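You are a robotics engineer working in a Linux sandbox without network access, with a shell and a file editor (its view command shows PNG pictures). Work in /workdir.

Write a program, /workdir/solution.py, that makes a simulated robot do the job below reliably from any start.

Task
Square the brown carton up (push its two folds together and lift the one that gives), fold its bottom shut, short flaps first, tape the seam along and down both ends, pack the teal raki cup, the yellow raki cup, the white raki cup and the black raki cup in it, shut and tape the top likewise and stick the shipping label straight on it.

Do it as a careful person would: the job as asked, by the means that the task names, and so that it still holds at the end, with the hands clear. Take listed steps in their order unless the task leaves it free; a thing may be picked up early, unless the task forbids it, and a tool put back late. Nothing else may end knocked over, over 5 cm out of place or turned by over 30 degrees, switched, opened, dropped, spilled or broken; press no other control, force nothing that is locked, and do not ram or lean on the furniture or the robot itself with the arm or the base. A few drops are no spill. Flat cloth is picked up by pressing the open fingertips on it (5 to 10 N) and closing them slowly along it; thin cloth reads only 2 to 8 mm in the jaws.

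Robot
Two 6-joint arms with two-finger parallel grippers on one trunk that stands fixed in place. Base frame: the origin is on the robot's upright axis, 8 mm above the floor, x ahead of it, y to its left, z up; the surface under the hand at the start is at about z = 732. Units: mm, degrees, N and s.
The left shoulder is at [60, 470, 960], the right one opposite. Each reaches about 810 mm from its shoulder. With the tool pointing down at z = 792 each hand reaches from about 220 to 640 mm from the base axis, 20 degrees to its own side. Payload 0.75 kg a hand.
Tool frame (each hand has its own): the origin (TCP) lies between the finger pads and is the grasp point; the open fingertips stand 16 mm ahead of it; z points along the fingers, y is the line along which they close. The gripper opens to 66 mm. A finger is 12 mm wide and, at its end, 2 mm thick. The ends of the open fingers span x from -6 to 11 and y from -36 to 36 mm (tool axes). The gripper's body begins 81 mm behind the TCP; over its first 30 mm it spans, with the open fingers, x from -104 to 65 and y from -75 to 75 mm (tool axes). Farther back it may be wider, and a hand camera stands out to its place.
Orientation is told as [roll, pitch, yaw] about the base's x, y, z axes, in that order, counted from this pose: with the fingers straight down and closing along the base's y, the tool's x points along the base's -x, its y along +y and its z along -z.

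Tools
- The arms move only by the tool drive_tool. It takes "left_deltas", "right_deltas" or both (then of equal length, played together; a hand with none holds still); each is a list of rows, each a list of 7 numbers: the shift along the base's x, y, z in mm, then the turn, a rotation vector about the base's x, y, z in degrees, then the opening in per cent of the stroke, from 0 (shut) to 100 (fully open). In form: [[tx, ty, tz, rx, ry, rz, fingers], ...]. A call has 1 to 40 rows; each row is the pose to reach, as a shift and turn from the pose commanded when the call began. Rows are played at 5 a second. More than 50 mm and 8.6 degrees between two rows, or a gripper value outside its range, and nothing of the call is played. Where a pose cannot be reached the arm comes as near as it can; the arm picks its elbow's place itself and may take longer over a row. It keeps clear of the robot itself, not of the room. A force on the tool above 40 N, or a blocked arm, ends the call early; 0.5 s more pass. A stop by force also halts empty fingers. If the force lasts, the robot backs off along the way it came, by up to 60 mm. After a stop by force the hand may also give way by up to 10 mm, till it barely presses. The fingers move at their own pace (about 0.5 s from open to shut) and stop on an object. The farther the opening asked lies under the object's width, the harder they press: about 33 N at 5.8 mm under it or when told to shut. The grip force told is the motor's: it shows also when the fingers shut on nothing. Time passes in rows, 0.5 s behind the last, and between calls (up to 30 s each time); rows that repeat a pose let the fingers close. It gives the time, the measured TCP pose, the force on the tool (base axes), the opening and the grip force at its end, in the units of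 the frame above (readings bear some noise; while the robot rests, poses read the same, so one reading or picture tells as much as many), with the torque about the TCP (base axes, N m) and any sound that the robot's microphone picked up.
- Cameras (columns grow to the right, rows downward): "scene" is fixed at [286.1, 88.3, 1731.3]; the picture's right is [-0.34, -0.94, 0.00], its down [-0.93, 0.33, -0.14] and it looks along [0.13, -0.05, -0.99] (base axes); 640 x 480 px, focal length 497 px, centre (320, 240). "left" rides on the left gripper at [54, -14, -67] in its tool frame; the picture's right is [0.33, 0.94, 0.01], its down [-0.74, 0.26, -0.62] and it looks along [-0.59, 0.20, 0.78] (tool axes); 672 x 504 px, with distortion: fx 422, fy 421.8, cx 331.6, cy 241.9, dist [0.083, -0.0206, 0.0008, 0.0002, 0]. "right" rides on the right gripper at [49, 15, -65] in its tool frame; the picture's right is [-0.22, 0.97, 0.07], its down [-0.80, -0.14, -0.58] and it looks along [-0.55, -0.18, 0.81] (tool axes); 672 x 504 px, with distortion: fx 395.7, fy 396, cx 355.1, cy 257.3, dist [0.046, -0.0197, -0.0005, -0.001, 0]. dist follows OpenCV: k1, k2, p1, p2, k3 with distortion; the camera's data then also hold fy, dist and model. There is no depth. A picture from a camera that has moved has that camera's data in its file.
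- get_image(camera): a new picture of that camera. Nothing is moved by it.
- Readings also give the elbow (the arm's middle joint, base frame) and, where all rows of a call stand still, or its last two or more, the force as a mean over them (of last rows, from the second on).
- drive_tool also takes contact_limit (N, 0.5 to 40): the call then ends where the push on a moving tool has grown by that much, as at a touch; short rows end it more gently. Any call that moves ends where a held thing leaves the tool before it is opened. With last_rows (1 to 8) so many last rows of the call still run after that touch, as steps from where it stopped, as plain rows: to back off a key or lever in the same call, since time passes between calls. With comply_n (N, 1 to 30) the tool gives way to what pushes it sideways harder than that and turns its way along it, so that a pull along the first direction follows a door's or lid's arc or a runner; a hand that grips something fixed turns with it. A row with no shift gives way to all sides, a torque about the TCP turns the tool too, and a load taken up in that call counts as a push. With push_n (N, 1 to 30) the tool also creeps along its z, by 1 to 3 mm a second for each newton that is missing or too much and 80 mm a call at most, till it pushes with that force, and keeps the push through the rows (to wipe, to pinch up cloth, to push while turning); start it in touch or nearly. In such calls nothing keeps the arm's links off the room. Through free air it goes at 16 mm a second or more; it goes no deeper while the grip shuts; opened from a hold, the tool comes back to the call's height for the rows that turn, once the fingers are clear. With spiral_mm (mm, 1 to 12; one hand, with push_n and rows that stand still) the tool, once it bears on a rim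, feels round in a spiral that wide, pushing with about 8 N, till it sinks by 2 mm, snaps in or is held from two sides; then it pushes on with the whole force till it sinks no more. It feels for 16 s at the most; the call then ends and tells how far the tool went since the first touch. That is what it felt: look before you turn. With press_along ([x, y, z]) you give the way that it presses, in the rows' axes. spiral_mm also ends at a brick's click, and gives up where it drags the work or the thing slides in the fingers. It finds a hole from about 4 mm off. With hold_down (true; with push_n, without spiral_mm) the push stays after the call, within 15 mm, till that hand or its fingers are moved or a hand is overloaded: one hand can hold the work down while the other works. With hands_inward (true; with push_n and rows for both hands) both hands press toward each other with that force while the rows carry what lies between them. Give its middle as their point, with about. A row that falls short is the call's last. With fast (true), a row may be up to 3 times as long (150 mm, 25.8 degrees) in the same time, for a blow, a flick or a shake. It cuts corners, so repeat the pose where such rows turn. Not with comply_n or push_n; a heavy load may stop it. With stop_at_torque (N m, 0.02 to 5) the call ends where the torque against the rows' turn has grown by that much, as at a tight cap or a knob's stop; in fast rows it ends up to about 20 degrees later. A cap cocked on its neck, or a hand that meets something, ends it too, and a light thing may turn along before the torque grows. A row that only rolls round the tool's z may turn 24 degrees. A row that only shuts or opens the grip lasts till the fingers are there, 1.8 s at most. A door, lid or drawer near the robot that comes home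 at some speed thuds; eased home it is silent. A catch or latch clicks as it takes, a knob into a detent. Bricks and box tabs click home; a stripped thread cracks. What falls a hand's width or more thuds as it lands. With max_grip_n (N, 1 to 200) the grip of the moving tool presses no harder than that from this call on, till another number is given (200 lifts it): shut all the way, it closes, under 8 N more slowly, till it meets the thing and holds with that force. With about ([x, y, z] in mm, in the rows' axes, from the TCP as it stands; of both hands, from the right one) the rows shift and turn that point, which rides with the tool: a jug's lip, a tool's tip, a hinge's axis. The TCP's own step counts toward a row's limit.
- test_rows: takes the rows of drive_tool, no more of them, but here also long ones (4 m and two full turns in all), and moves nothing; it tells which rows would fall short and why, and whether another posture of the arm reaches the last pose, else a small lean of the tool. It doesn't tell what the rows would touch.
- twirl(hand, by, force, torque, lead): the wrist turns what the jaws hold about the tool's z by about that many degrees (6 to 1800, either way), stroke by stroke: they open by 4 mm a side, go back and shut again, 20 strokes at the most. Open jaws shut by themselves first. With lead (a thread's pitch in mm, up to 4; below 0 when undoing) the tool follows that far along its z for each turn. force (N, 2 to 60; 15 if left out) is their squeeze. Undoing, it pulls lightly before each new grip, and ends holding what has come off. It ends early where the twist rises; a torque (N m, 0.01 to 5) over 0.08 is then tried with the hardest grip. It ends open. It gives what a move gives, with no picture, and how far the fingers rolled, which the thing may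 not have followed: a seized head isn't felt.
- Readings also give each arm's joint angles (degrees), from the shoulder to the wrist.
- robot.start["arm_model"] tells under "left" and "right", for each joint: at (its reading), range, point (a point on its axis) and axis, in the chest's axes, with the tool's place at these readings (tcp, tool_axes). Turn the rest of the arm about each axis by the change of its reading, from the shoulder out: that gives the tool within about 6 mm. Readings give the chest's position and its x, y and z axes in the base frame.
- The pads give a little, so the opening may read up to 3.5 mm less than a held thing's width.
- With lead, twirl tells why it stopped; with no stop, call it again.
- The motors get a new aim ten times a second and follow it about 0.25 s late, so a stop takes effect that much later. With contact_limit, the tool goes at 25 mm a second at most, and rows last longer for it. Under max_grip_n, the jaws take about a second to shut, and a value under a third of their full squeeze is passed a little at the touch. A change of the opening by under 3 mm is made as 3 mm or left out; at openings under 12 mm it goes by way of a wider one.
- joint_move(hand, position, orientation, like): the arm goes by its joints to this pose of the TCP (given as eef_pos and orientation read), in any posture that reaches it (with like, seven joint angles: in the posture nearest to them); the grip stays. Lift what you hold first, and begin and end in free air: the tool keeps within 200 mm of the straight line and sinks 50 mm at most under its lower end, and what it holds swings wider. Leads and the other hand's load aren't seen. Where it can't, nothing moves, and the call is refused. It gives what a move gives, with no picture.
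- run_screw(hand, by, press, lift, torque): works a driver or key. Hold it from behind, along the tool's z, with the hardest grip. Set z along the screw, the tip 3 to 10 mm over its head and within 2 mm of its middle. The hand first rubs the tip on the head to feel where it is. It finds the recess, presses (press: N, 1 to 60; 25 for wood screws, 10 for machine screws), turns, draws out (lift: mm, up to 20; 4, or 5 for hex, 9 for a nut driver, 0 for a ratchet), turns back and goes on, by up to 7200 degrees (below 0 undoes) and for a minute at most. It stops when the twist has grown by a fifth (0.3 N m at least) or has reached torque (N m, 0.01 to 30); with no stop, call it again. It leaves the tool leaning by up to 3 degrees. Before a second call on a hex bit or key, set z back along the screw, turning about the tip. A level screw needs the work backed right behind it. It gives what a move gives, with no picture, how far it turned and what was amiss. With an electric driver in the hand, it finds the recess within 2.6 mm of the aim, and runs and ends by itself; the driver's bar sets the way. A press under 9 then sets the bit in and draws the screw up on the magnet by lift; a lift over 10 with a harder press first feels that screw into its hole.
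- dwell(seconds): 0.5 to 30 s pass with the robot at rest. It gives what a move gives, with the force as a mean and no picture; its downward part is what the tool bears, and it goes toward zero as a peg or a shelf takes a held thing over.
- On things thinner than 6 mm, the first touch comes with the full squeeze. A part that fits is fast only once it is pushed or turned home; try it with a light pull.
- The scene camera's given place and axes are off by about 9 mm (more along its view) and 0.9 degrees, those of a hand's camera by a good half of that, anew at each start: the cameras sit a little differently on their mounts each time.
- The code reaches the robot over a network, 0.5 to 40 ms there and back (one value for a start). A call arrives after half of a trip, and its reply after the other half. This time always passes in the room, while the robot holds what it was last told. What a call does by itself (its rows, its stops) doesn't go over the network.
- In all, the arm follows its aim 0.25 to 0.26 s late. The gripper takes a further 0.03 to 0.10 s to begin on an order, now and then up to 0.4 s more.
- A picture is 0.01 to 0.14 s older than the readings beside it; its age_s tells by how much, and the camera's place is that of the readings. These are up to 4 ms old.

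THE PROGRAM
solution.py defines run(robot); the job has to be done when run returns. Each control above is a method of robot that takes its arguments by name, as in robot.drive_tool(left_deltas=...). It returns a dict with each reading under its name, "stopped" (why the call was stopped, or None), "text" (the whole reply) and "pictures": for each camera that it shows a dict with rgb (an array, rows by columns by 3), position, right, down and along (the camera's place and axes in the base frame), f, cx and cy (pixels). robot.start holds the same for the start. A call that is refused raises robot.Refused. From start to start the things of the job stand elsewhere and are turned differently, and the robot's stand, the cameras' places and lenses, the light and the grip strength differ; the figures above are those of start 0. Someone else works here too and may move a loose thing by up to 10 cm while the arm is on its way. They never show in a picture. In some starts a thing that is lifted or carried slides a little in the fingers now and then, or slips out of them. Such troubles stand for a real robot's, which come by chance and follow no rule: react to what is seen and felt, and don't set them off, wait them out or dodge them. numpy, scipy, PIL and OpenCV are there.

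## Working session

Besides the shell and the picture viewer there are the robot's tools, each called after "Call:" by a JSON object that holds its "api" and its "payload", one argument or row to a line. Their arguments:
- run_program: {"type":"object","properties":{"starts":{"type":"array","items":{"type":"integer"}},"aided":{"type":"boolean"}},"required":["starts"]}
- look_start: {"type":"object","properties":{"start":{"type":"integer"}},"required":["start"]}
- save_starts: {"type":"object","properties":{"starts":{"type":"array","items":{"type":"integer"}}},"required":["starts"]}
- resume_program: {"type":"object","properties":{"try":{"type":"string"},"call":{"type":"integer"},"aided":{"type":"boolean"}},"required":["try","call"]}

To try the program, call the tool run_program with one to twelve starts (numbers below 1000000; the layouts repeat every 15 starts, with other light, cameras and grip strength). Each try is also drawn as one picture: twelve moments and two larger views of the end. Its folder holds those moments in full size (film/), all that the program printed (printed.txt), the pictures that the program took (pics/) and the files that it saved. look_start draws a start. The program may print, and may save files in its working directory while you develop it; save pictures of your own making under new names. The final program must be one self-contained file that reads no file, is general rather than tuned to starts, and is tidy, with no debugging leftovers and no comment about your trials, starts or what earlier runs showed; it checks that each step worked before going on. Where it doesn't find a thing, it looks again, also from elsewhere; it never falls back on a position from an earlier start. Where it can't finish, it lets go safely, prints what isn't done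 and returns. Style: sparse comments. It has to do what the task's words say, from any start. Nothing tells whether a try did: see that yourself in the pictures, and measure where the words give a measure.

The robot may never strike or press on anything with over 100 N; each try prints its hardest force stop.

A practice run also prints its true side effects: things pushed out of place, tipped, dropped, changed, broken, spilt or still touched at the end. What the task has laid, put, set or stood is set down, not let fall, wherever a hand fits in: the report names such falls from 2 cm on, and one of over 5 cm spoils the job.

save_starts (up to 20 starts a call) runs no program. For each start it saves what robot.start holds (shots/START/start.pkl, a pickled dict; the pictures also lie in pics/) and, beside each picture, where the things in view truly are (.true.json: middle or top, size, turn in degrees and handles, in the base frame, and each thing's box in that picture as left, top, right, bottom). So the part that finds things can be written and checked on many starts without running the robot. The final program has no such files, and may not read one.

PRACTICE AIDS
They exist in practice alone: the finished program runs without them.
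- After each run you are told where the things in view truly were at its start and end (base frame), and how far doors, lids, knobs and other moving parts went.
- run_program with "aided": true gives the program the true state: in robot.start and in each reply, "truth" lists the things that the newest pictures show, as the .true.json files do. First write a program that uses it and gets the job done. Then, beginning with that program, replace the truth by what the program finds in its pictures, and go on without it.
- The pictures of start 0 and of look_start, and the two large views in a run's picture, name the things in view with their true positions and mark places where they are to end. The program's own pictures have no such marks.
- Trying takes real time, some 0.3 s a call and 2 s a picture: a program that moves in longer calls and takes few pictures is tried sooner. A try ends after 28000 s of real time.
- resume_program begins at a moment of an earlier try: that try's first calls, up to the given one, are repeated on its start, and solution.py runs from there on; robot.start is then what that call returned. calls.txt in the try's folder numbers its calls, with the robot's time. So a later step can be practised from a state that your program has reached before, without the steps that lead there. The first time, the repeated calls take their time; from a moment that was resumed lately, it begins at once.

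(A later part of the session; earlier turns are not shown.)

```bash
cd /workdir && cat src/80_job.py src/90_run.py exp/all.py
```

```text
# ----------------------------------------------------------------- the job

# Where on the table both arms can do each kind of work (x, y, heading); taping: the bottom, the top.
FOLDING, PACKING, TAPING = (385, 70, -100), (350, -5, -105), ((392, 78, -135), (422, 78, -134))
LYING = (420, 70, -112)
BERTHS = ((-1, 1), (1, 1), (-1, -1), (1, -1))
FLAT_EDGE = rectangle(-95, -117, 235, 117, 6)[::4]
ON_CARTON = ("carton", "table", "arm")


def raising(lying, spot, slant):
    """The poses of a hand that comes to the lying carton's flap (three), bends it up and stands the carton on the spot."""
    start, angles = place(*origin(lying.pose)[:2], spot[2, 3], heading(lying.pose)), np.linspace(90, 0, 7)
    way = tipping(start, spot, angles, lying.foot, np.interp(angles, [0, 20, 45, 80], [20, 25, 15, 0]))
    way = lip_pinch(lying.but(pose=way), slant, np.minimum(55 - angles, 0))
    return np.r_[shift(0, 0, vec(25, -10, 0)) @ lip_pinch(lying, slant, 0, 35, vec(60, 45, 0)),
                 way, shift(0, 0, -16) @ way[-1:]]


def sliding(carton, goal, slant):
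    """Likewise, of one that slides the standing carton to the goal."""
    way = lip_pinch(carton.but(pose=between(carton.pose, goal, 6)), slant, carton.folds[BACK])
    return np.r_[lip_pinch(carton, slant, carton.folds[BACK], 0, vec(70, 45, 0)), way]


class Job(Bench):
    def station(self, spot):
        return place(spot[0], spot[1], self.table, spot[2])

    def flat_at(self, spots):
        return place(spots[..., 0], spots[..., 1], self.table, spots[..., 2])

    def flat_spot(self):
        return np.r_[origin(self.carton.base)[:2], wrap(heading(self.carton.base) + 110) - 110]

    def slid(self, base, shear):
        """While it opens, the carton is pushed on to where the right hand can reach over it."""
        excess = np.clip(norm((origin(base) - self.right.shoulder)[:2]) - 680, 0, 150)
        return base @ shift(np.interp(shear, [26, 72], [0, excess]), 0, 0)

    def squaring(self, base):
        """The outermost poses of the left and of the right hand while they open the carton."""
        half, end = self.slid(base, 42), self.slid(base, 90)
        return ([left_fold(base, 12, 70), left_fold(base, 12), left_fold(end), left_fold(end, 20, 25)],
                [right_fold(base, FLAT, gap=15, up=70), right_fold(base, FLAT, gap=15), right_fold(half, 42, 30),
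                 right_fold(end, 90, 35, 10), right_fold(end, 145, 42, 10)])

    def squaring_spot(self):
        """The nearest spot for the flat carton where it can be opened and stood up."""
        here = self.flat_spot()
        spots = grid(np.arange(380, 481, 15), np.arange(100, 341, 20), np.arange(-130, -87, 7)).reshape(-1, 3)
        rated = []
        for spot in np.vstack([here, spots]):
            base, loose = self.flat_at(spot), ON_CARTON + CUPS + ("gun",)
            ease = gap_to(self.obstacles(loose), at(base, FLAT_EDGE)).min() - 10
            works = list(zip(self.arms, self.squaring(base), (0, STROKE)))
            works += [(self.left, raising(Carton.lying(self.slid(base, 90), 90), self.station(FOLDING), 35), 30)]
            for arm, poses, opening in works:
                if ease > 0:
                    ease = min(ease, self.rate(arm, poses, opening, loose)[0])
            cramped = gap_to(self.room["gun"], at(base, rectangle(-260, -65, -95, 65, 30))).min() < 0
            effort = norm((spot - here) * [1, 1, 2])
            rated.append((min(ease, 10) - 3 * cramped - 3 * (effort > 0) - effort / 100, spot))
        self.robot.log('squaring', here, rated[0][0], max(rated, key=lambda r: r[0]))  # DEV
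        return max(rated, key=lambda r: r[0])[1]

    def flat_way(self, goal, ignore):
        """Spots by which the flat carton gets to the goal."""
        here = self.flat_spot()
        detours = here + (goal - here) * self.random.uniform(0, 1, (400, 3)) + self.random.normal(0, [45, 45, 0], (400, 3))
        boxes = self.obstacles(ON_CARTON + ignore)
        for wanted in (25, 15, 5):
            nodes = route(here, goal, detours, vec(1, 1, 2.5),
                          lambda spots: gap_to(boxes, at(self.flat_at(spots), FLAT_EDGE)).min(-1), wanted)
            if nodes is not None:
                return np.vstack([here] + [np.linspace(a, b, int(norm((b - a) * [1, 1, 2.5]) / 15) + 2)[1:]
                                           for a, b in zip(nodes, nodes[1:])])
        raise Failed("the flat carton is hemmed in")

    def make_room(self):
        goal = self.squaring_spot()
        way = self.flat_at(self.flat_way(goal, CUPS + ("gun",)))
        busy = [box(base, [-105, -127, 0], [245, 127, 100]) for base in way]
        busy += [box(way[-1], [-250, -60, 0], [340, 60, 100]), box(self.station(PACKING), [-115, -95, 0], [115, 95, 100])]
        busy += [box(self.station(spot), [-190, -110, 0], [130, 130, 100]) for spot in (FOLDING, *TAPING)]
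        for name in sorted(CUPS, key=lambda name: self.things[name][1, 3]):
            if gap_to(busy, origin(self.things[name])) < CUP_RADIUS or not self.packable(self.things[name], CUPS):
                self.park_cup(name, busy)
        if (gap_to(busy, at(self.things["gun"], GUN_SHAPE[:, :3])) < GUN_SHAPE[:, 3]).any():
            self.park_gun(busy)
        self.drag(goal)

    # The cups

    def packable(self, foot, ignore):
        holds = foot @ turn(2, np.arange(0, 360, 60))[:, None] @ shift(0, 0, vec(0, 90)) @ cup_pinch(1, 15)
        return any(self.rate(arm, poses, 30, ON_CARTON + ignore, (0,))[0] > 12 for poses in holds for arm in self.arms)

    def park_cup(self, name, busy):
        foot = origin(self.things[name])
        arm = min(self.arms, key=lambda arm: norm(foot - arm.shoulder) + 150 * (arm is self.left))
        spots = level(self.table, (430, 80), (170, 540), 20).reshape(-1, 3)
        spots = spots[norm((spots - arm.shoulder)[:, :2]) < 600]
        worth = self.spare(spots + 25 * Z, busy, (name,)).clip(None, 60) - 0.08 * norm(spots - foot)
        spots = itertools.islice((s for s in spots[np.argsort(-worth)] if self.packable(shift(s), (name,))), 2)
        ways = [place(*spot, yaw) @ shift(0, 0, vec(40, 12, 1)) for spot in spots for yaw in range(0, 360, 30)]
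        self.shift_cup(name, [(arm, 1, tilt, ways) for tilt in (15, 25, 35)])

    def shift_cup(self, name, plans):
        """Carries a cup by the easiest of the plans (arm, side, tilt, ways down to its new place)."""
        def holds(grip):
            return {yaw: turn(2, yaw) @ shift(0, 0, vec(60, 0)) @ grip for yaw in range(0, 360, 20)}

        def ease(plan):
            arm, side, tilt, ways = plan
            grip = cup_pinch(side, tilt)
            picks = [self.things[name] @ poses for poses in holds(grip).values()]
            return min(8, *(max(self.rate(arm, poses, 30, (name, "arm"), (0,))[0] for poses in choices)
                            for choices in (picks, [way @ grip for way in ways])))

        arm, side, tilt, ways = max(plans, key=ease)
        grip = cup_pinch(side, tilt)
        self.rest(self.other(arm))
        yaw = self.approach(name, arm, holds(grip), 30)
        pinch = self.things[name] @ turn(2, yaw) @ grip
        self.move(arm.to([shift(0, 0, 30) @ pinch, pinch]), step=6)
        self.grip([arm], 0, max_grip_n=15)
        self.robot.log('cup', name, arm.name, tilt, yaw, arm.width)  # DEV
        if arm.width < 2.5:
            raise Failed(f"the {name} cup was missed")
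        arm.held_shape = np.array([[*at(inv(grip), [0, 0, z]), 25] for z in (17, 33)])
        del self.room[name]
        self.move(arm.to(shift(0, 0, 40) @ pinch), step=8)
        way = ways[self.reach(arm, {k: way @ grip for k, way in enumerate(ways)}, 0, ("table", "carton"), (0,), 4)]
        self.move(arm.to(way[1:-1] @ grip), step=10)
        self.move(arm.to(way[-1] @ grip), step=3)
        rep(self, 'set', arm)  # DEV
        self.grip([arm], 22)
        arm.held_shape = np.zeros((0, 4))
        self.put(name, shift(origin(way[-1])))
        self.move(arm.to(shift(0, 0, 20) @ way[-2::-1] @ grip), step=10)

    def pack(self):
        for name, (u, w) in zip(CUPS, BERTHS):
            self.shift_cup(name, [(arm, u * w, 15, [cup_berth(self.carton, u, w)]) for arm in self.arms[::-1]])
            del self.room[name]
            t = self.robot.truth[name + ' raki cup']; self.robot.log('packed', at(inv(self.carton.pose) @ STATE['g'], t['centre']), t['tilt'], coff(self, self.carton))  # DEV

    # The tape gun

    def park_gun(self, busy):
        spots = grid(np.arange(280, 461, 20), np.arange(300, 641, 20), [self.table + GUN_LIES], np.arange(-30, 61, 10))
        poses = place(*spots.reshape(-1, 4).T)
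        spare = (self.spare(at(poses, GUN_SHAPE[3:, :3]), busy, ("gun",)) - GUN_SHAPE[3:, 3]).min(1)
        spare = np.minimum(spare, gap_to(busy, at(poses, [-50, 0, 0])) - 18)
        worth = spare.clip(None, 20) - 0.05 * np.array([distance(pose, self.things["gun"]) for pose in poses])
        for pose in poses[np.argsort(-worth)]:
            if self.rate(self.left, pose @ GUN_HOLDS[57], 50, ("gun", "arm"), (0,))[0] > 8:
                self.take_gun()
                return self.lay_gun(pose)
        raise Failed("there is no room for the tape gun")

    def take_gun(self):
        arm = self.left
        pitch = self.approach("gun", arm, GUN_HOLDS, 50)
        grip = self.things["gun"] @ GUN_HOLDS[pitch][1]
        self.move(arm.to([shift(0, 0, 45) @ grip, grip]), step=8)
        self.grip([arm], 0, max_grip_n=200)
        self.robot.log('gun', pitch, arm.width)  # DEV
        if not 17 < arm.width < 26:
            raise Failed("the tape gun was missed")
        del self.room["gun"]
        self.carry_gun(gun_grip(45, 0, 40))
        self.move(arm.to(shift(0, 0, 2 * pitch + 10) @ grip), step=6)

    def carry_gun(self, grip):
        self.left.load = (4, at(inv(grip), [114, 15, -2]))
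        self.left.held_shape = np.c_[at(inv(grip), GUN_SHAPE[:, :3]), GUN_SHAPE[:, 3]]

    def lay_gun(self, pose):
        arm = self.left
        ways = {pitch: shift(0, 0, vec(2 * (pitch - 49), 1)) @ pose @ hold for pitch, hold in GUN_HOLDS.items()}
        way = ways[self.reach(arm, ways, 0, ("table", "carton", "leaflet"), (0,), 4)]
        self.move(arm.to(way[1]), step=4)
        arm.load, arm.held_shape = None, np.zeros((0, 4))
        self.grip([arm], 50)
        self.put("gun", pose)
        self.move(arm.to(way[0]), step=10)

    def return_gun(self):
        if distance(self.things["gun"], self.gun_home) > 30:
            self.take_gun()
            self.lay_gun(self.gun_home)

    # The carton

    def drag(self, goal):
        """Slides the flat carton to the goal under two fingertips."""
        dots = grid([-60, 0, 70, 140, 200], [-80, 0, 80], [9]).reshape(-1, 3)
        apart, lopsided = norm(dots[:, None] - dots), norm((dots[:, None] + dots) / 2 - dots.mean(0))
        for _ in range(8):
            if norm((self.flat_spot() - goal) * [1, 1, 2.5]) < 15:
                return
            way = self.flat_at(self.flat_way(goal, ()))
            poses = {arm: dab(arm, np.swapaxes(at(way, dots), 0, 1)) for arm in self.arms}
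            free, shapes = (apart > 150)[..., None], []
            for arm, axis in zip(self.arms, (1, 0)):
                q = np.expand_dims(arm.ik(poses[arm], 1), axis)
                free = free & (arm.margin(q) > 4) & (self.clearance(arm, q, 0, ON_CARTON) > 8)
                shapes.append(arm.shape(q, 0))
            count = np.cumprod(free & (shape_gap(*shapes) > 20), 2).sum(2)
            pair = np.unravel_index((count + apart / 200 - lopsided / 40).argmax(), count.shape)
            self.robot.log('drag', self.flat_spot(), goal, dots[list(pair)].ravel(), count[pair], len(way))  # DEV
            if count[pair] < 2:
                break
            slides = {arm: poses[arm][k, :count[pair]] for arm, k in zip(self.arms, pair)}
            for arm, slide in slides.items():
                self.reach(arm, np.r_[shift(0, 0, 45) @ slide[:1], slide], 0, ON_CARTON)
            self.move(*[arm.to(shift(0, 0, 12) @ slide[0]) for arm, slide in slides.items()], step=10)
            self.move(*[arm.to(slide[0], push=-5 * Z) for arm, slide in slides.items()], step=3)
            self.move(*[arm.to(slide[1:], push=2 * unit(np.diff(at(slide, TIP), axis=0)) - 5 * Z)
                        for arm, slide in slides.items()], step=8)
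            rep(self, 'dragged')  # DEV
            self.move(*[arm.to([arm.target, shift(0, 0, 45) @ arm.target]) for arm in self.arms], step=10)
            self.put_carton(Carton.lying(way[count[pair] - 1], FLAT))
            self.see_carton([self.carton])
        raise Failed("the flat carton does not go where it can be opened")

    def fingertips(self):
        """Where each hand's lower fingertip is."""
        return [min(at(arm.pose, TIP + np.outer([-1, 1], Y) * arm.width / 2), key=lambda tip: tip[2])
                for arm in self.arms]

    def squeeze(self, base, shear, force, up):
        """Pushes the folds together, the right one as high as it is at that shear. Tells how far apart they are."""
        push = force * along(base, [cos(0.42 * shear), 0, sin(0.42 * shear)])
        base = self.slid(base, shear)
        self.move(self.left.to(left_fold(base), push=push * [1, 1, 0] - 2 * Z * (shear < 30)),
                  self.right.to(right_fold(base, shear, np.interp(shear, [26, 56], [20, 35]), up=up), push=-push), step=3)
        return norm(np.subtract(*self.fingertips()))

    def crack(self, base, height):
        """Opens the flat carton a little. Returns the right hand's offset in height, or None if it does not give.

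        It gives only to fingertips right on the lines of its folds, so their heights are taken from the table.
        """
        left, right = self.arms
        self.move(left.to(left_fold(base, 18, 15)), right.to(right_fold(base, 0, up=12)), step=8)
        self.move(left.to(left_fold(base, 18, -2), push=-2 * Z), right.to(right_fold(base, 0, up=-7), push=-2 * Z), step=2)
        wanted = self.fingertips()[1][2] + height
        up, miss = wanted - base[2, 3] - 12, 0
        for _ in range(6):
            up += 0.85 * miss
            self.move(right.to(right_fold(base, FLAT, up=up)), step=2)
            miss = wanted - self.fingertips()[1][2]
            if miss < 0.4:
                break
        self.move(left.to(left_fold(base, up=-1), push=3 * base[:3, 0] - 2 * Z), step=2)
        flat = self.squeeze(base, FLAT, 5, up)
        if abs(flat - LENGTH - WIDTH) > 7:
            raise Failed("the fingertips missed the carton's folds")
        hardest = min(13, left.strength(base[:3, 0]), right.strength(base[:3, 0]))
        for shear, force in ((7, 8), (11, hardest - 1), (15, hardest), (20, 9), (26, 8)):
            span = self.squeeze(base, shear, force, up)
        self.robot.log('crack', np.r_[wanted - base[2, 3], miss, hardest, flat, flat - span], self.robot.box()[1])  # DEV
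        if span < flat - 3.5:
            return up
        self.squeeze(base, 10, 6, up)
< truncated lines 269-280 >
...f.close_in(plan, self.arms)
        base = self.carton.base @ shift(9, 0, 0)
        for height in (7.9, 8.7, 7.1, 7.9):
            high = self.crack(base, height)
            if high is not None:
                break
        else:
            raise Failed("the flat carton does not give")
        for shear, force in ((32, 7), (42, 5.5), (56, 4), (72, 3.5)):
            self.squeeze(base, shear, force, high)
            self.robot.log(shear, self.robot.box()[1], fmt(self.robot.box()[0]))  # DEV
        base = self.slid(base, 90)
        for shear in (80, 88, 95):
            self.move(left.to(left_fold(base, up=shear - 73), push=2 * base[:3, 0]),
                      right.to(right_fold(base, shear, 35, 10, up=high), push=along(base, [-3, 0, -6])), step=5)
        self.move(left.to([left_fold(base, 25, 25), left_fold(base, 170, 170)]), step=12)
        arc = [right_fold(base, shear, 42, 10, up=high) for shear in np.linspace(95, 141, 6)]
        for _ in range(5):
            self.move(right.to(arc[1:], push=along(base, [-1, 0, -6])), step=7)
            self.robot.log('far', self.robot.box()[1], right.force)  # DEV
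            self.move(right.to(arc[-2::-1], push=-4 * Z), step=7)
        self.move(right.to([right_fold(base, shear, 38, 10, up=high + up) for shear, up in ((90, 2), (84, 2), (82, 40))]), step=4)
        self.put_carton(Carton.lying(base, 89))
        self.see_carton([self.carton], shear=8)

    def lead(self, ways):
        """Takes the carton by its open back flap along the easiest of ways(carton): three poses to get hold, then on."""
        def plan(carton):
            options = ways(carton)
            return options[self.reach(arm, options, 30, ("carton", "arm"))]

        arm = self.left
        self.rest(self.right)
        way = self.close_in(plan, [arm])
        self.move(arm.to(way[1:3]), step=7)
        self.grip([arm], 0, max_grip_n=200)
        self.move(arm.to(way[3:-1]), step=7)
        rep(self, 'led', arm)  # DEV
        self.move(arm.to(way[-1]), step=3)
        rep(self, 'down', arm)  # DEV
        self.grip([arm], 24)
        self.move(arm.to(way[-1] @ shift(0, 0, -60)), step=10)

    def standing(self, spot):
        return self.carton.but(pose=self.station(spot) @ shift(0, 0, self.carton.foot))

    def stand_up(self, spot):
        self.lead(lambda carton: {slant: raising(carton, self.station(spot), slant) for slant in (30, 40, 15, 0)})
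        self.put_carton(self.standing(spot))
        self.see_carton([self.carton], shear=4, folds=4)

    def slide(self, spot):
        self.lead(lambda carton: {slant: sliding(carton, self.standing(spot).pose, slant) for slant in (30, 15, 45)})
        self.put_carton(self.standing(spot))
        self.see_carton([self.carton], shear=4, folds=4)

    def lay_down(self):
        """Tips the carton from its open flaps on to its side, between both hands."""
        def plan(carton):
            here = place(*origin(carton.pose)[:2], self.table, heading(carton.pose))
            way = tipping(here, self.station(LYING), np.linspace(180, 90, 7), carton.foot, 0)
            way = carton.but(pose=np.r_[way[[0, 0, 0]], shift(0, 0, 15) @ way, way[[-1, -1]]])
            gaps = np.r_[25, 8, np.zeros(9), 20]
            holds = {left: {around: clasp(way, around, gaps) for around in (10, -10, -30)},
                     right: {a: pivot(way, *a, gaps) for a in itertools.product((45, 35), (30, 40, 50))}}
            return way, {arm: options[self.reach(arm, options, 50 * (arm is left), ("carton", "arm"))]
                         for arm, options in holds.items()}

        left, right = self.arms
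        STATE['top'] = True  # DEV
        self.put_carton(Carton(self.carton.pose @ turn(0, 180), 90, sealed=True))
        way, ways = self.close_in(plan, self.arms)
        self.move(*[arm.to(ways[arm][1:3]) for arm in self.arms], step=5)
        self.move(*[arm.to(ways[arm][2:-1], push=-6 * arm.sign * way.pose[2:-1, :3, 0]) for arm in self.arms], step=6)
        self.move(*[arm.to(ways[arm][-2:]) for arm in self.arms], step=5)
        self.put_carton(way.but(pose=way.pose[-1]))
        self.see_carton([self.carton], shear=1, folds=3)

    def crease_short_flaps(self):
        def plan(carton):
            for arm, side in hands:
                poses = [shift(0, 0, 60) @ short_push(carton, side, 0, 10)]
                self.reach(arm, poses + [short_push(carton, side, fold) for fold in (0, 45, 102)], 22, ("carton", "arm"), (0,))

        def bend(folds, force=0, gap=0):
            shapes = [(carton.but(shear=np.interp(fold, [10, 35], [carton.shear, 90])), fold) for fold in folds]
            self.move(*[arm.to([short_push(shape, side, fold, gap) for shape, fold in shapes],
                               push=[-force * min(1, fold / 40) * shape.flap(side, fold)[:3, 2] for shape, fold in shapes])
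                        for arm, side in hands], step=5)
            rep(self, 'short')  # DEV

        hands = list(zip(self.arms, (LEFT, RIGHT)))
        self.close_in(plan, self.arms, shear=3, folds=3)
        carton = self.carton
        bend([0], gap=7)
        for folds in ([0, 15, 30, 45, 60, 75, 90, 102], [80, 102]):
            bend(folds, 3)
            bend([80, 55])
        bend([50], gap=15)
        self.put_carton(carton.but(shear=90, folds=np.maximum(carton.folds, [-90, 56, -90, 56])))

    def hold_short_flaps(self):
        """Ends with the left hand on both of them."""
        left, right = self.arms
        carton = self.carton
        spans = [short_span(carton, fold) for fold in (56, 70, 85, 100)]
        holds = [short_hold(carton, fold) for fold in (56, 70, 85, 96)]
        self.reach(right, [short_hold(carton, 56, 15)] + holds, 60, ("carton", "arm"))
        self.reach(left, [shift(-40 * carton.pose[:3, 0]) @ short_span(carton, 56, 30)] + spans, STROKE, ("carton", "arm"))
        self.move(right.to(holds, push=-4 * Z), step=4)
        rep(self, 'held')  # DEV
        self.move(left.to(short_span(carton, 56, 8)), step=8)
        self.move(left.to(spans, push=-2 * Z), step=4)
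        self.move(left.to(spans[-1], push=-10 * Z))
        rep(self, 'both')  # DEV
        self.move(right.to(shift(along(carton.pose, [60, 0, 40])) @ right.target), step=10)
        rep(self, 'span')  # DEV
        self.put_carton(carton.but(folds=np.maximum(carton.folds, [-90, 92, -90, 92])))

    def fold_long_flaps(self):
        """Folds them over the short flaps, and by them turns the carton to where it is taped."""
        def take(arm, folds):
            side, fold = sides[arm], carton.folds[sides[arm]]
            slants[arm] = self.reach(arm, {slant: np.r_[
                long_pinch(carton, side, fold, slant, vec(70, 0)), long_pinch(carton, side, np.array(folds), slant),
                long_pinch(turning, side, 44, slant), long_pinch(turned, side, ends[arm], slant)]
                for slant in (55, 48, 42, 62, 35)}, 24, ("carton", "arm"))
            self.move(arm.to(long_pinch(carton, side, fold, slants[arm])), step=7)
            self.grip([arm], 0, max_grip_n=200)
            rep(self, f'pinch {slants[arm]}', arm)  # DEV
            if arm.width < 1.2:
                raise Failed("a long flap was missed")
            bend(arm, carton, folds)

        def leg(arm, shape, folds):
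            poses = long_pinch(shape, sides[arm], np.array(folds), slants[arm])
            twist = -np.clip(6 * np.array(folds), 0, 200)[..., None] * shape.wall(sides[arm])[..., :3, 0]
            return arm.to(poses, push=np.c_[np.tile(-2 * Z, (len(poses), 1)), twist])

        def bend(arm, shape, folds):
            self.move(leg(arm, shape, folds), step=6)
            rep(self, f'long {folds[-1]}', arm)  # DEV

        def release(arm, fold):
            self.move(arm.to(arm.target))
            self.grip([arm], 20)
            self.move(arm.to(long_pinch(turned, sides[arm], fold, slants[arm], 70)), step=10)
            rep(self, 'off', arm)  # DEV

        left, right = self.arms
        carton, turned = self.carton, self.standing(TAPING[self.carton.sealed])
        turning = carton.but(pose=shift(0, 0, vec(5, 5, 5, 5, 5, 0)) @ between(carton.pose, turned.pose, 6))
        sides, slants = {left: BACK, right: FRONT}, {}
        ends = {left: vec(47, 52), right: vec(60, 75, 88)}
        take(right, [10, 20, 30, 38])
        self.move(left.to(shift(0, 0, 100) @ left.target), step=6)
        self.move(left.to(shift(along(carton.pose, [-80, 0, 40])) @ left.target))
        self.put_carton(carton.but(folds=np.maximum(carton.folds, [40, 0, -90, 0])))
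        take(left, [10, 20, 32, 44])
        self.move(*[leg(arm, turning, [44] * 6) for arm in self.arms], step=7)
        rep(self, 'turned')  # DEV
        bend(right, turned, [*ends[right], 65, 42])
        release(right, 42)
        bend(left, turned, ends[left])
        self.put_carton(turned.but(folds=(41, 90, 52, 90)))
        seam = seam_of(turned)
        self.reach(right, [press(seam, -40, 5, h, 0, 55) for h in (85, 0)], STROKE, ("carton", "arm"))
        self.move(right.to(press(seam, -40, 5, 36, 0, 55), push=-4 * Z), step=5)
        release(left, 52)
        self.press_shut(seam, -40, 0, 55)
        self.move(right.to(press(seam, -40, 0, 70, 0, 55)), step=6)
        self.put_carton(turned.but(folds=(48, 87, 48, 87)))
        self.see_carton([self.carton], shear=2, folds=6)

    def press_shut(self, seam, s, stagger, pitch):
        """The right hand comes down on both long flaps, then draws its fingertips straight toward the seam."""
        for across, force in ((62, 10), (52, 11), (43, 13), (35, 15), (28, 18)):
            pose = press(seam, s, 0, 0, atan2(stagger, across), pitch)
            self.move(self.right.to(pose, norm([stagger, across]), -force * Z), step=5)
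        rep(self, 'pressed', self.right)  # DEV

    def tape(self):
        def roll(*way, step=3):
            s, h, lean, forward, up = np.vstack(way).T
            poses, force = gun_on(seam, s, h, lean) @ grip, along(seam, vec(forward, 0, up))
            twist = np.cross(at(seam, vec(s, 0, h)) - origin(poses), force)
            self.move(left.to(poses, push=np.c_[force, twist]), step=step)
            rollerlog(self, f'{s[-1]} {h[-1]} {lean[-1]}', at(inv(seam) @ left.pose @ inv(grip), ROLLER))  # DEV
            return self.heard

        def plan(carton):
            self.reach(right, press(seam_of(carton), 42, 0, vec(85, 0), 19, 48), STROKE, ("carton", "arm"), (0,))

        left, right = self.arms
        self.rest(right)
        self.take_gun()
        seam, grip = seam_of(self.carton), gun_grip(45, 0, 40)
        self.reach(left, gun_on(seam, *TAPE_READY.T[:3]) @ grip, 0, ("carton",), (0,), 4)
        gun = at(left.target @ inv(grip), [150, 0, -29])
        views = [self.look(right, gun, along(seam, eye)) for eye in ([210, -210, 60], [40, -280, 80])]
        grip, fit = find_grip(self.picture(left), views, left.pose)
        self.robot.log('grip', gfmt(grip), round(fit, 2), 'true', gfmt(true_grip(self)))  # DEV
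        self.carry_gun(grip)
        self.move(left.to(shift(60 * seam[:3, 1]) @ left.target), step=8)
        self.close_in(plan, [right], shear=1, folds=4)
        seam = seam_of(self.carton)
        self.press_shut(seam, 42, 21, 48)
        roll(TAPE_READY, step=8)
        if not any("rip" in roll([-110, h, -31, 4.5, 0]) for h in range(-39, -20, 3)):
            raise Failed("the tape does not stick")
        for w in TAPE_UP: roll(w)
        self.move(right.to([press(seam, 48, 0, 25, 35, 48), press(seam, 30, -62, 35, 45, 42)]), step=8)
        rep(self, 'lifted', right)  # DEV
        self.move(right.to(press(seam, -10, -60, 20, 55, 35), 0), step=12)
        self.move(right.to(press(seam, -10, -60, 0, 55, 35), push=-18 * Z), step=5)
        rep(self, 'side', right)  # DEV
        for w in TAPE_ON: roll(w, step=4)
        cut = any("snap" in roll([110, -32, lean, -3, 0]) for lean in range(60, 19, -5))
        roll(TAPE_OFF, step=6)
        self.move(right.to(press(seam, -10, -60, 70, 55, 35)), step=6)
        self.put_carton(self.carton.but(folds=[90] * 4))
        rep(self, 'taped', right)  # DEV
        self.lay_gun(self.things["gun"])
        self.see_carton([self.carton], shear=1, folds=4)

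    # The label

    def take_label(self):
        arm = self.right
        self.rest(self.left)
        holds = {(pitch, askew): label_pinch(*LABEL_PEEL.T, pitch, askew) for askew in (0, 15, 25) for pitch in (20, 27, 34)}
        pitch, askew = self.approach("label", arm, holds, 24, (0, 180))
        way = self.things["label"] @ holds[pitch, askew]
        self.move(arm.to(way[1:3]), step=5)
        self.grip([arm], 0, max_grip_n=200)
        lablog(self, 'pinched')  # DEV
        self.move(arm.to(way[3:]), step=5)
        arm.held_shape = np.array([[x, 0, z, 25] for x in (-20, 20) for z in (25, 60, 95)])
        lablog(self, f'peeled {pitch} {askew}')  # DEV
        return askew

    def stick_label(self):
        def pressing(spot, s, aside, h, pitch):
            return spot @ pointing(vec(s, aside, h + 6 * cos(pitch)), -90, pitch)

        def press_at(s, aside):
            self.move(left.to(pressing(spot, s, aside, 12, pitch)), step=10)
            self.move(left.to(pressing(spot, s, aside, 0, pitch), push=-5 * Z), step=3)

        def lift(h):
            self.move(left.to(shift(0, 0, h) @ left.target), step=6)

        left, right = self.arms
        askew = self.take_label()
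        spots = {aside: seam_of(self.carton) @ shift(0, aside, 0) for aside in (-31, 31)}
        way = label_pinch(*np.r_[LABEL_LAY, LABEL_LEAVE].T, askew)
        spot = spots[self.reach(right, {k: spot @ way for k, spot in spots.items()}, 0, ("carton",), step=4)]
        lablog(self, 'over', spot)  # DEV
        self.move(right.to(spot @ label_pinch(*LABEL_LAY.T, askew)), step=4)
        pitch = self.reach(left, {pitch: pressing(spot, 25, 0, vec(50, 0), pitch) for pitch in (72, 60)}, 0, ("carton", "arm"))
        press_at(25, 0)
        lablog(self, 'pressed', spot)  # DEV
        self.grip([right], 8)
        right.held_shape = np.zeros((0, 4))
        self.move(right.to(spot @ label_pinch(*LABEL_LEAVE.T, askew)), step=4)
        lift(12)
        self.rest(right)
        for s, aside in ((0, 0), (42, 24), (42, -24), (-42, -24), (-42, 24)):
            press_at(s, aside)
            lift(12)
        lift(50)
        lablog(self, 'done', spot)  # DEV

def steps(job):
    shut = [("crease", job.crease_short_flaps), ("hold", job.hold_short_flaps), ("long", job.fold_long_flaps), ("tape", job.tape)]
    return [("survey", job.survey), ("room", job.make_room), ("square", job.square), ("stand", lambda: job.stand_up(FOLDING)),
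            *shut, ("lay", job.lay_down), ("up", lambda: job.stand_up(PACKING)), ("pack", job.pack), ("slide", lambda: job.slide(FOLDING)),
            *[(name + "2", step) for name, step in shut], ("label", job.stick_label), ("home", job.return_gun), ("rest", job.rest)]
def run(robot):
    spy=Spy(robot); m=Job(spy)
    guarded(spy,m,steps(m))
```

```bash
cd /workdir && sed -n 266,283p src/80_job.py; cat src/70_bench.py src/25_motion.py
```

```text
        if span < flat - 3.5:
            return up
        self.squeeze(base, 10, 6, up)
        for force in (4, 0):
            self.squeeze(base @ shift(-9, 0, 0), 4, force, up)
        self.move(left.to(left_fold(base, 18, 2)), right.to(right_fold(base, 4, up=up)), step=3)
        return None

    def square(self):
        def plan(carton):
            for arm, poses, opening in zip(self.arms, self.squaring(carton.base), (0, STROKE)):
                self.reach(arm, poses, opening, ON_CARTON)

        left, right = self.arms
        self.close_in(plan, self.arms)
        base = self.carton.base @ shift(9, 0, 0)
        for height in (7.9, 8.7, 7.1, 7.9):
            high = self.crack(base, height)
# -------------------------------------------------------- what stands where

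CUPS = ("teal", "yellow", "white", "black")
MAP_CELL = 4
MAP = level(0, half=(270, 680), cell=MAP_CELL)
# A point of the table and where to look at it from.
TABLE_LOOKS = {
    "left": [(450, 560, -60, -30, 310), (450, 390, -60, 40, 300), (440, 200, -80, 130, 300), (440, 60, 60, 160, 260)],
    "right": [(400, -420, -40, -20, 310), (440, -270, -60, -80, 300), (330, -120, 0, -120, 290),
              (520, -120, -130, -140, 280), (440, 100, -40, -170, 290)]}


class Bench(Motion):
    """Knows where the things on the table are, and keeps that up by looking."""

    def __init__(self, robot):
        super().__init__(robot)
        self.table = 742.0
        self.carton = self.bare = self.gun_home = None
        self.things = {}

    def put(self, name, pose):
        self.things[name] = pose
        self.room[name] = [box(pose, *b) for b in {"gun": GUN_BOXES, "label": FEEDER_BOXES}.get(name, CUP_BOXES)]

    def put_carton(self, carton):
        self.carton, self.room["carton"] = carton, carton.panels()

    def put_table(self, top, leaflet, half_width):
        self.room["table"] = [box(np.eye(4), [100, -1900, 600], [1200, 1900, top])]
        self.room["leaflet"] = [box(leaflet @ turn(1, -LEAFLET_SLOPE), [0, -half_width, -200], [400, half_width, 0])]

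    def rest(self, *arms):
        for arm in arms or self.arms:
            self.go(arm, REST, STROKE)

    def scan(self, arms):
        views = []
        for arm in arms:
            views += [self.look(arm, vec(x, y, self.table), vec(*eye)) for x, y, *eye in TABLE_LOOKS[arm.name]]
            self.rest(arm)
        return views

    def survey(self):
        self.put_table(845, shift(530, 290, 700), 620)
        for arm in self.arms:
            self.anchor(arm)
        self.rest()
        views, slanted = self.scan(self.arms), []
        for arm in self.arms:
            for q in SURVEY[arm.name]:
                self.go(arm, vec(*q))
                slanted.append(self.picture(arm))
            self.rest(arm)
        leaflet = find_leaflet(calibrate(self.arms, views + slanted))
        self.put_table(self.table, leaflet, 300)
        base, fit = find_flat_carton(views, self.backdrop(), self.table, 6)
        if fit < 0.85:
            raise Failed("the flat carton is not to be seen")
        self.table = base[2, 3] + 1
        self.put_table(self.table, leaflet, 300)
        self.put_carton(Carton.lying(shift(Z) @ base, FLAT))
        for name in ("gun", "label") + CUPS:
            if not self.spot(name, views + slanted, level(self.table)):
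                self.seek(name, self.right)
        self.gun_home = self.things["gun"]
        points = MAP + self.table * Z
        known = gap_to(self.obstacles(("table", "leaflet", "trunk", "label")), points + 5 * Z) < 25
        self.bare = ndimage.binary_closing(bare_table(views + slanted, points) | known, iterations=4)

    def backdrop(self):
        """What may show brown without being the carton: the leaflet and the floor before the table."""
        return self.room["leaflet"] + [box(np.eye(4), [-900, -2000, 700], [230, 2000, self.table - 10])]

    def spot(self, name, views, points):
        """Notes the thing's place if the views show it at one of the points of the table."""
        if name == "gun":
            pose, fit = find_gun(views, points)
        elif name == "label":
            pose, fit = find_label(views, points + LABEL_LIES * Z)
        else:
            pose, fit = find_cup(views, points, name, self.room["gun"] + self.room["label"] + self.room["leaflet"])
        self.robot.log('spot', name, len(views), fmt(pose), round(fit, 2), off(self, name, pose))  # DEV
        if fit > 0.2:
            self.put(name, pose)
        return fit > 0.2

    def around(self, name):
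        return level(self.table, origin(self.things[name])[:2], (300, 300) if name == "gun" else (170, 170))

    def seek(self, name, arm):
        """Looks for a thing from above its last place, then all over the table."""
        if name in self.things:
            middle = np.mean(corners(self.room[name]), (0, 1))
            views = [self.look(arm, middle, vec(x, -80 * arm.sign, 270)) for x in (-100, 20)]
            if self.spot(name, views, self.around(name)):
                return
        self.rest()
        if not self.spot(name, self.scan(self.arms), level(self.table)):
            raise Failed(f"the {name} is not to be seen")

    def approach(self, name, arm, holds, opening, rolls=(0,)):
        """Brings the hand before a thing, ready for one of the holds {key: poses in the thing's frame}."""
        for _ in range(5):
            thing = self.things[name]
            key = self.reach(arm, {k: thing @ poses for k, poses in holds.items()}, opening, (name,), rolls)
            if not self.spot(name, [self.picture(arm)], self.around(name)):
                self.seek(name, arm)
            elif distance(thing, self.things[name]) < 15:
                return key
        raise Failed(f"the {name} does not stay in its place")

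    def see_carton(self, guesses, shear=0, folds=0, arms=None):
        """Finds the carton anew, near one of the guesses; its shear and folds may differ by about that much."""
        carton = guesses[0]
        for wander in (0, 120, 240):
            middle = origin(carton.pose)
            views = [self.look(arm, middle, vec(x, -y * arm.sign, z)) for arm in arms or self.arms
                     for x, y, z in ((-90, 150, 390), (0, 330, 280))]
            carton, fit = fit_carton(views, self.backdrop(), guesses, (15, 15, 0, 6, shear, folds), wander)
            self.robot.log('carton', fmt(carton.pose), round(carton.shear), carton.folds.round(), round(fit, 2), coff(self, carton))  # DEV
            if fit > 0.85:
                self.put_carton(carton)
                return views
        raise Failed("the carton does not look as it should")

    def close_in(self, plan, arms, **doubts):
        """Brings the hands before the carton as plan does, and sees that it is still there."""
        for _ in range(3):
            carton = self.carton
            chosen = plan(carton)
            fit = agreement([self.picture(arm) for arm in arms], self.backdrop(), carton)
            self.robot.log('close in', round(fit, 2))  # DEV
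            if fit > 0.8:
                return chosen
            self.see_carton([carton], arms=arms, **doubts)
            if distance(carton.pose, self.carton.pose) < 8:
                return plan(self.carton)
        raise Failed("the carton does not stay in its place")

    def spare(self, points, busy, ignore):
        """How far points of the table are from its edge, from things on it and from the busy boxes."""
        cells = (points[..., :2] - MAP[0, 0, :2]) / MAP_CELL
        bare = ndimage.map_coordinates(ndimage.distance_transform_edt(self.bare), np.moveaxis(cells, -1, 0), order=1)
        return np.minimum(MAP_CELL * bare, gap_to(self.obstacles(("table", "trunk") + ignore) + busy, points))
# ------------------------------------------------------------------ motion

def shape_gap(a, b):
    return (norm(a[0][..., :, None, :] - b[0][..., None, :, :]) - a[1][:, None] - b[1]).min((-1, -2))


def route(start, end, detours, weights, clearance, wanted):
    """The shortest way by some of the detours that keeps the wanted clearance, but near its ends."""
    nodes = np.vstack([start, end, detours])
    first, last = clearance(nodes[:2]) - 2

    def free(q):
        near_ends = np.minimum(first + 0.1 * norm((q - start) * weights), last + 0.1 * norm((q - end) * weights))
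        return clearance(q) >= np.minimum(wanted, near_ends)

    nodes = nodes[free(nodes) | (np.arange(len(nodes)) < 2)]
    lengths = norm((nodes[:, None] - nodes) * weights) + 10
    checked = set()
    for _ in range(1500):
        before = dijkstra(lengths, indices=1, return_predecessors=True)[1]
        if before[0] < 0:
            break
        way = [0]
        while way[-1] != 1:
            way.append(before[way[-1]])
        for a, b in set(zip(way, way[1:])) - checked:
            if not free(np.linspace(nodes[a], nodes[b], int(lengths[a, b] / 12) + 3)[1:-1]).all():
                lengths[a, b] = lengths[b, a] = 0
                break
            checked.add((a, b))
        else:
            return nodes[way]
    return None


class Motion:
    """Moves the arms through a room that is known as named lists of boxes."""

    def __init__(self, robot):
        self.robot = robot
        self.left, self.right = self.arms = [Arm(name, robot.start) for name in ("left", "right")]
        self.room = {"trunk": [box(np.eye(4), [-400, -650, 780], [200, 650, 840]),
                               box(np.eye(4), [-400, -650, 600], [110, 650, 780])]}
        self.heard = ""
        self.random = np.random.default_rng(0)

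    def take(self, reply):
        self.heard += " ".join(line for line in reply["text"].split("\n") if line.startswith("heard"))
        for arm in self.arms:
            arm.read(reply)
        return reply

    def other(self, arm):
        return self.right if arm is self.left else self.left

    def obstacles(self, ignore=()):
        return [b for name, boxes in self.room.items() if name not in ignore for b in boxes]

    def clearance(self, arm, q, opening, ignore=()):
        shape, other = arm.shape(q, opening), self.other(arm)
        gap = (gap_to(self.obstacles(ignore), shape[0]) - shape[1]).min(-1)
        return gap if "arm" in ignore else np.minimum(gap, shape_gap(shape, other.shape(other.goal, other.opening)))

    def rate(self, arm, poses, opening, ignore=(), rolls=(0, 180)):
        """How easily the hand passes through the poses (below 0: not), and its joint angles at the first."""
        poses = np.reshape(poses, (-1, 4, 4))
        dense = np.concatenate([poses[:1]] + [between(A, B, int(distance(A, B) / 15) + 1)
                                              for A, B in zip(poses, poses[1:])])
        rated = []
        for roll, bent in itertools.product(rolls, (1, -1)):
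            q = arm.ik(dense @ turn(2, roll), bent)
            ease = min(arm.margin(q).min(), 45 - np.abs(np.diff(q, axis=0)).max(initial=0), 15)
            if ease > 0:
                ease = min(ease, self.clearance(arm, q, opening, ignore).min())
            rated.append((ease - roll / 60 - 0.01 * np.abs(q[0] - arm.goal).max(), ease, q[0]))
        return max(rated, key=lambda r: r[0])[1:]

    def choose(self, arm, options, opening, ignore=(), rolls=(0, 180)):
        """Of {key: poses}, the easiest one's key and first joint angles; earlier ones and near ones go first."""
        rated = []
        for rank, (key, poses) in enumerate(options.items()):
            ease, q = self.rate(arm, poses, opening, ignore, rolls)
            if ease > 0:
                rated.append((ease - 4 * rank / len(options) - 0.01 * np.abs(q - arm.goal).max(), key, q))
        if not rated:
            raise Failed(f"the {arm.name} hand has no room to work")
        return max(rated, key=lambda r: r[0])[1:]

    def play(self, paths, **options):
        """Plays rows of (joint angles, opening, push) on one arm or on both."""
        self.heard = ""
        state = {arm: (arm.aim, arm.goal, arm.sense, arm.opening, arm.push) for arm in paths}
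        rows = []
        for k in range(max(len(path) for path in paths.values())):
            before, state = state, {}
            for arm, path in paths.items():
                q, opening, push = path[min(k, len(path) - 1)]
                sense = np.clip(before[arm][2] + (q - before[arm][1]) / 0.08, -1, 1)
                state[arm] = (arm.command(q, sense, push), q, sense, opening, push)
            parts = int(max(distance(before[arm][0], state[arm][0]) for arm in paths) / 33) + 1
            aims = {arm: between(before[arm][0], state[arm][0], parts) for arm in paths}
            rows += [{arm: (aims[arm][i],) + state[arm][1:] for arm in paths} for i in range(parts)]
        for first in range(0, len(rows), 40):
            batch = rows[first:first + 40]
            deltas = {arm.name + "_deltas": [
                np.r_[difference(arm.aim, row[arm][0]), np.clip(row[arm][3] / STROKE * 100, 0, 100)].tolist()
                for row in batch] for arm in paths}
            reply = self.take(self.robot.drive_tool(**deltas, **options))
            for arm in paths:
                arm.aim, arm.goal, arm.sense, arm.opening, arm.push = batch[-1][arm]
            short = [arm for arm in paths if arm.name + " hand out of reach" in reply["text"]]
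            for arm in short:
                arm.anchored = False
            if reply["stopped"] or any(distance(arm.pose, arm.target) > 20 for arm in short):
                for arm in paths:
                    arm.halt()
                raise Failed(reply["stopped"] or "a hand fell short")

    def move(self, *legs, step=25, **options):
        """Moves the hands along their legs together, by up to step mm a row."""
        paths = {leg.arm: [] for leg in legs}
        here = {leg.arm: leg.arm.target for leg in legs}
        for k in range(len(legs[0].poses)):
            count = int(max(distance(here[leg.arm], leg.poses[k]) for leg in legs) / step) + 1
            for arm, poses, opening, pushes in legs:
                angles = arm.ik(between(here[arm], poses[k], count))
                if arm.margin(angles).min() < min(-2, arm.margin(arm.goal) - 1):
                    raise Failed(f"the {arm.name} hand cannot reach {origin(poses[k]).round()}")
                paths[arm] += [(q, opening, pushes[k]) for q in angles]
                here[arm] = poses[k]
        self.play(paths, **options)

    def grip(self, arms, opening, **options):
        self.play({arm: [(arm.goal, opening, arm.push)] * 3 for arm in arms}, **options)

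    def way(self, arm, end, opening, ignore):
        """Joint angles that lead clear of everything from where the arm is to end."""
        detours = [arm.ik(shift(0, 0, up) @ arm.fk(q) @ shift(0, 0, -back), np.sign(q[4]))
                   for q in (arm.goal, end) for up in (0, 40, 100, 180) for back in (0, 40, 100)]
        mixed = arm.goal + (end - arm.goal) * self.random.uniform(0, 1, (150, 6))
        mixed += self.random.normal([-5, -15, -5, 0, 0, 0], [15, 15, 15, 15, 20, 15], mixed.shape)
        detours = np.vstack([detours, mixed])
        for wanted in (30, 15, 5):
            found = route(arm.goal, end, detours[arm.margin(detours) > 2], vec(9, 9, 7, 3, 4, 2),
                          lambda q: self.clearance(arm, q, max(opening, arm.width), ignore), wanted)
            if found is not None:
                return found
        raise Failed(f"the {arm.name} hand finds no free way")

    def go(self, arm, end, opening=None, ignore=(), step=7):
        """Takes the arm to these joint angles by a free way."""
        opening = arm.opening if opening is None else opening
        nodes = self.way(arm, end, opening, ignore)
        angles = []
        for a, b in zip(nodes, nodes[1:]):
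            share = np.linspace(0, 1, int(np.abs(b - a).max() / step) + 2)[1:]
            q = a + share[:, None] * (b - a)
            if a[4] * b[4] < 0:
                # A straight wrist cannot tell roll from twist, so both rest while it passes through.
                q = np.linspace(a, b, 2 * len(q) + 1)[1:]
                moving = np.cumsum(np.r_[np.abs(q[:-1, 4]) > 10, True])
                q[:, 3::2] = a[3::2] + np.outer(moving / moving[-1], (b - a)[3::2])
                q = q[np.abs(q[:, 4]) > 2]
            angles += list(q)
        self.play({arm: [(q, opening, np.zeros(6)) for q in angles]})
        if not arm.anchored or np.abs(arm.q - end).max() > 8:
            self.anchor(arm)

    def reach(self, arm, options, opening, touching=(), rolls=(0, 180), step=7):
        """Goes to where a list of poses begins, or the easiest of {key: poses}, ready to follow it."""
        key, q = self.choose(arm, options if isinstance(options, dict) else {0: options}, opening, touching, rolls)
        self.go(arm, q, opening, step=step)
        return key

    def anchor(self, arm):
        """Rows count from the commanded pose, so make that a known one."""
        aim = arm.command(arm.goal, arm.sense, arm.push)
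        angles = Rotation.from_matrix(aim[:3, :3] @ np.diag([-1, 1, -1])).as_euler("xyz", degrees=True)
        try:
            self.take(self.robot.joint_move(hand=arm.name, position=origin(aim).tolist(),
                                            orientation=angles.tolist(), like=np.insert(arm.goal, 2, 0).tolist()))
            arm.aim, arm.anchored = aim, True
        except self.robot.Refused:
            arm.aim = arm.command(arm.q, arm.sense, arm.push)
        if np.abs(arm.q - arm.goal).max() > 20:
            arm.halt()
            raise Failed(f"the {arm.name} arm did not get to its place")

    def face(self, arm, target, offset, opening=STROKE):
        """Turns the hand's camera on the target from about that offset."""
        stray = np.vstack([np.zeros(3), self.random.normal(0, 25, (20, 3)), self.random.normal(0, 70, (60, 3))])
        cameras = np.array([frame(target + eye, -eye, vec(0.3, 0.2, 1)) for eye in offset + stray])
        poses = cameras[:, None] @ turn(2, np.arange(0, 360, 20)) @ turn(0, -10) @ inv(arm.mount)
        q = np.array([arm.ik(poses, bent) for bent in (1, -1)])
        cost = (norm((q - arm.goal) * [1, 1, 1, 0.5, 0.5, 0.4]) * 0.3 + norm(stray)[:, None])[arm.margin(q) > 6]
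        q = q[arm.margin(q) > 6]
        free = self.clearance(arm, q, opening) > 20
        if not free.any():
            raise Failed(f"the {arm.name} hand cannot look at {np.round(target)}")
        self.go(arm, q[free][cost[free].argmin()], opening)

    def settle(self, arm):
        for _ in range(4):
            before = arm.told
            self.take(self.robot.dwell(seconds=0.5))
            if distance(before, arm.told) < 0.6:
                return

    def picture(self, arm):
        self.settle(arm)
        return View(self.robot.get_image(camera=arm.name)["pictures"][arm.name], arm, self.other(arm))

    def look(self, arm, target, offset, opening=STROKE):
        self.face(arm, target, offset, opening)
        return self.picture(arm)
```

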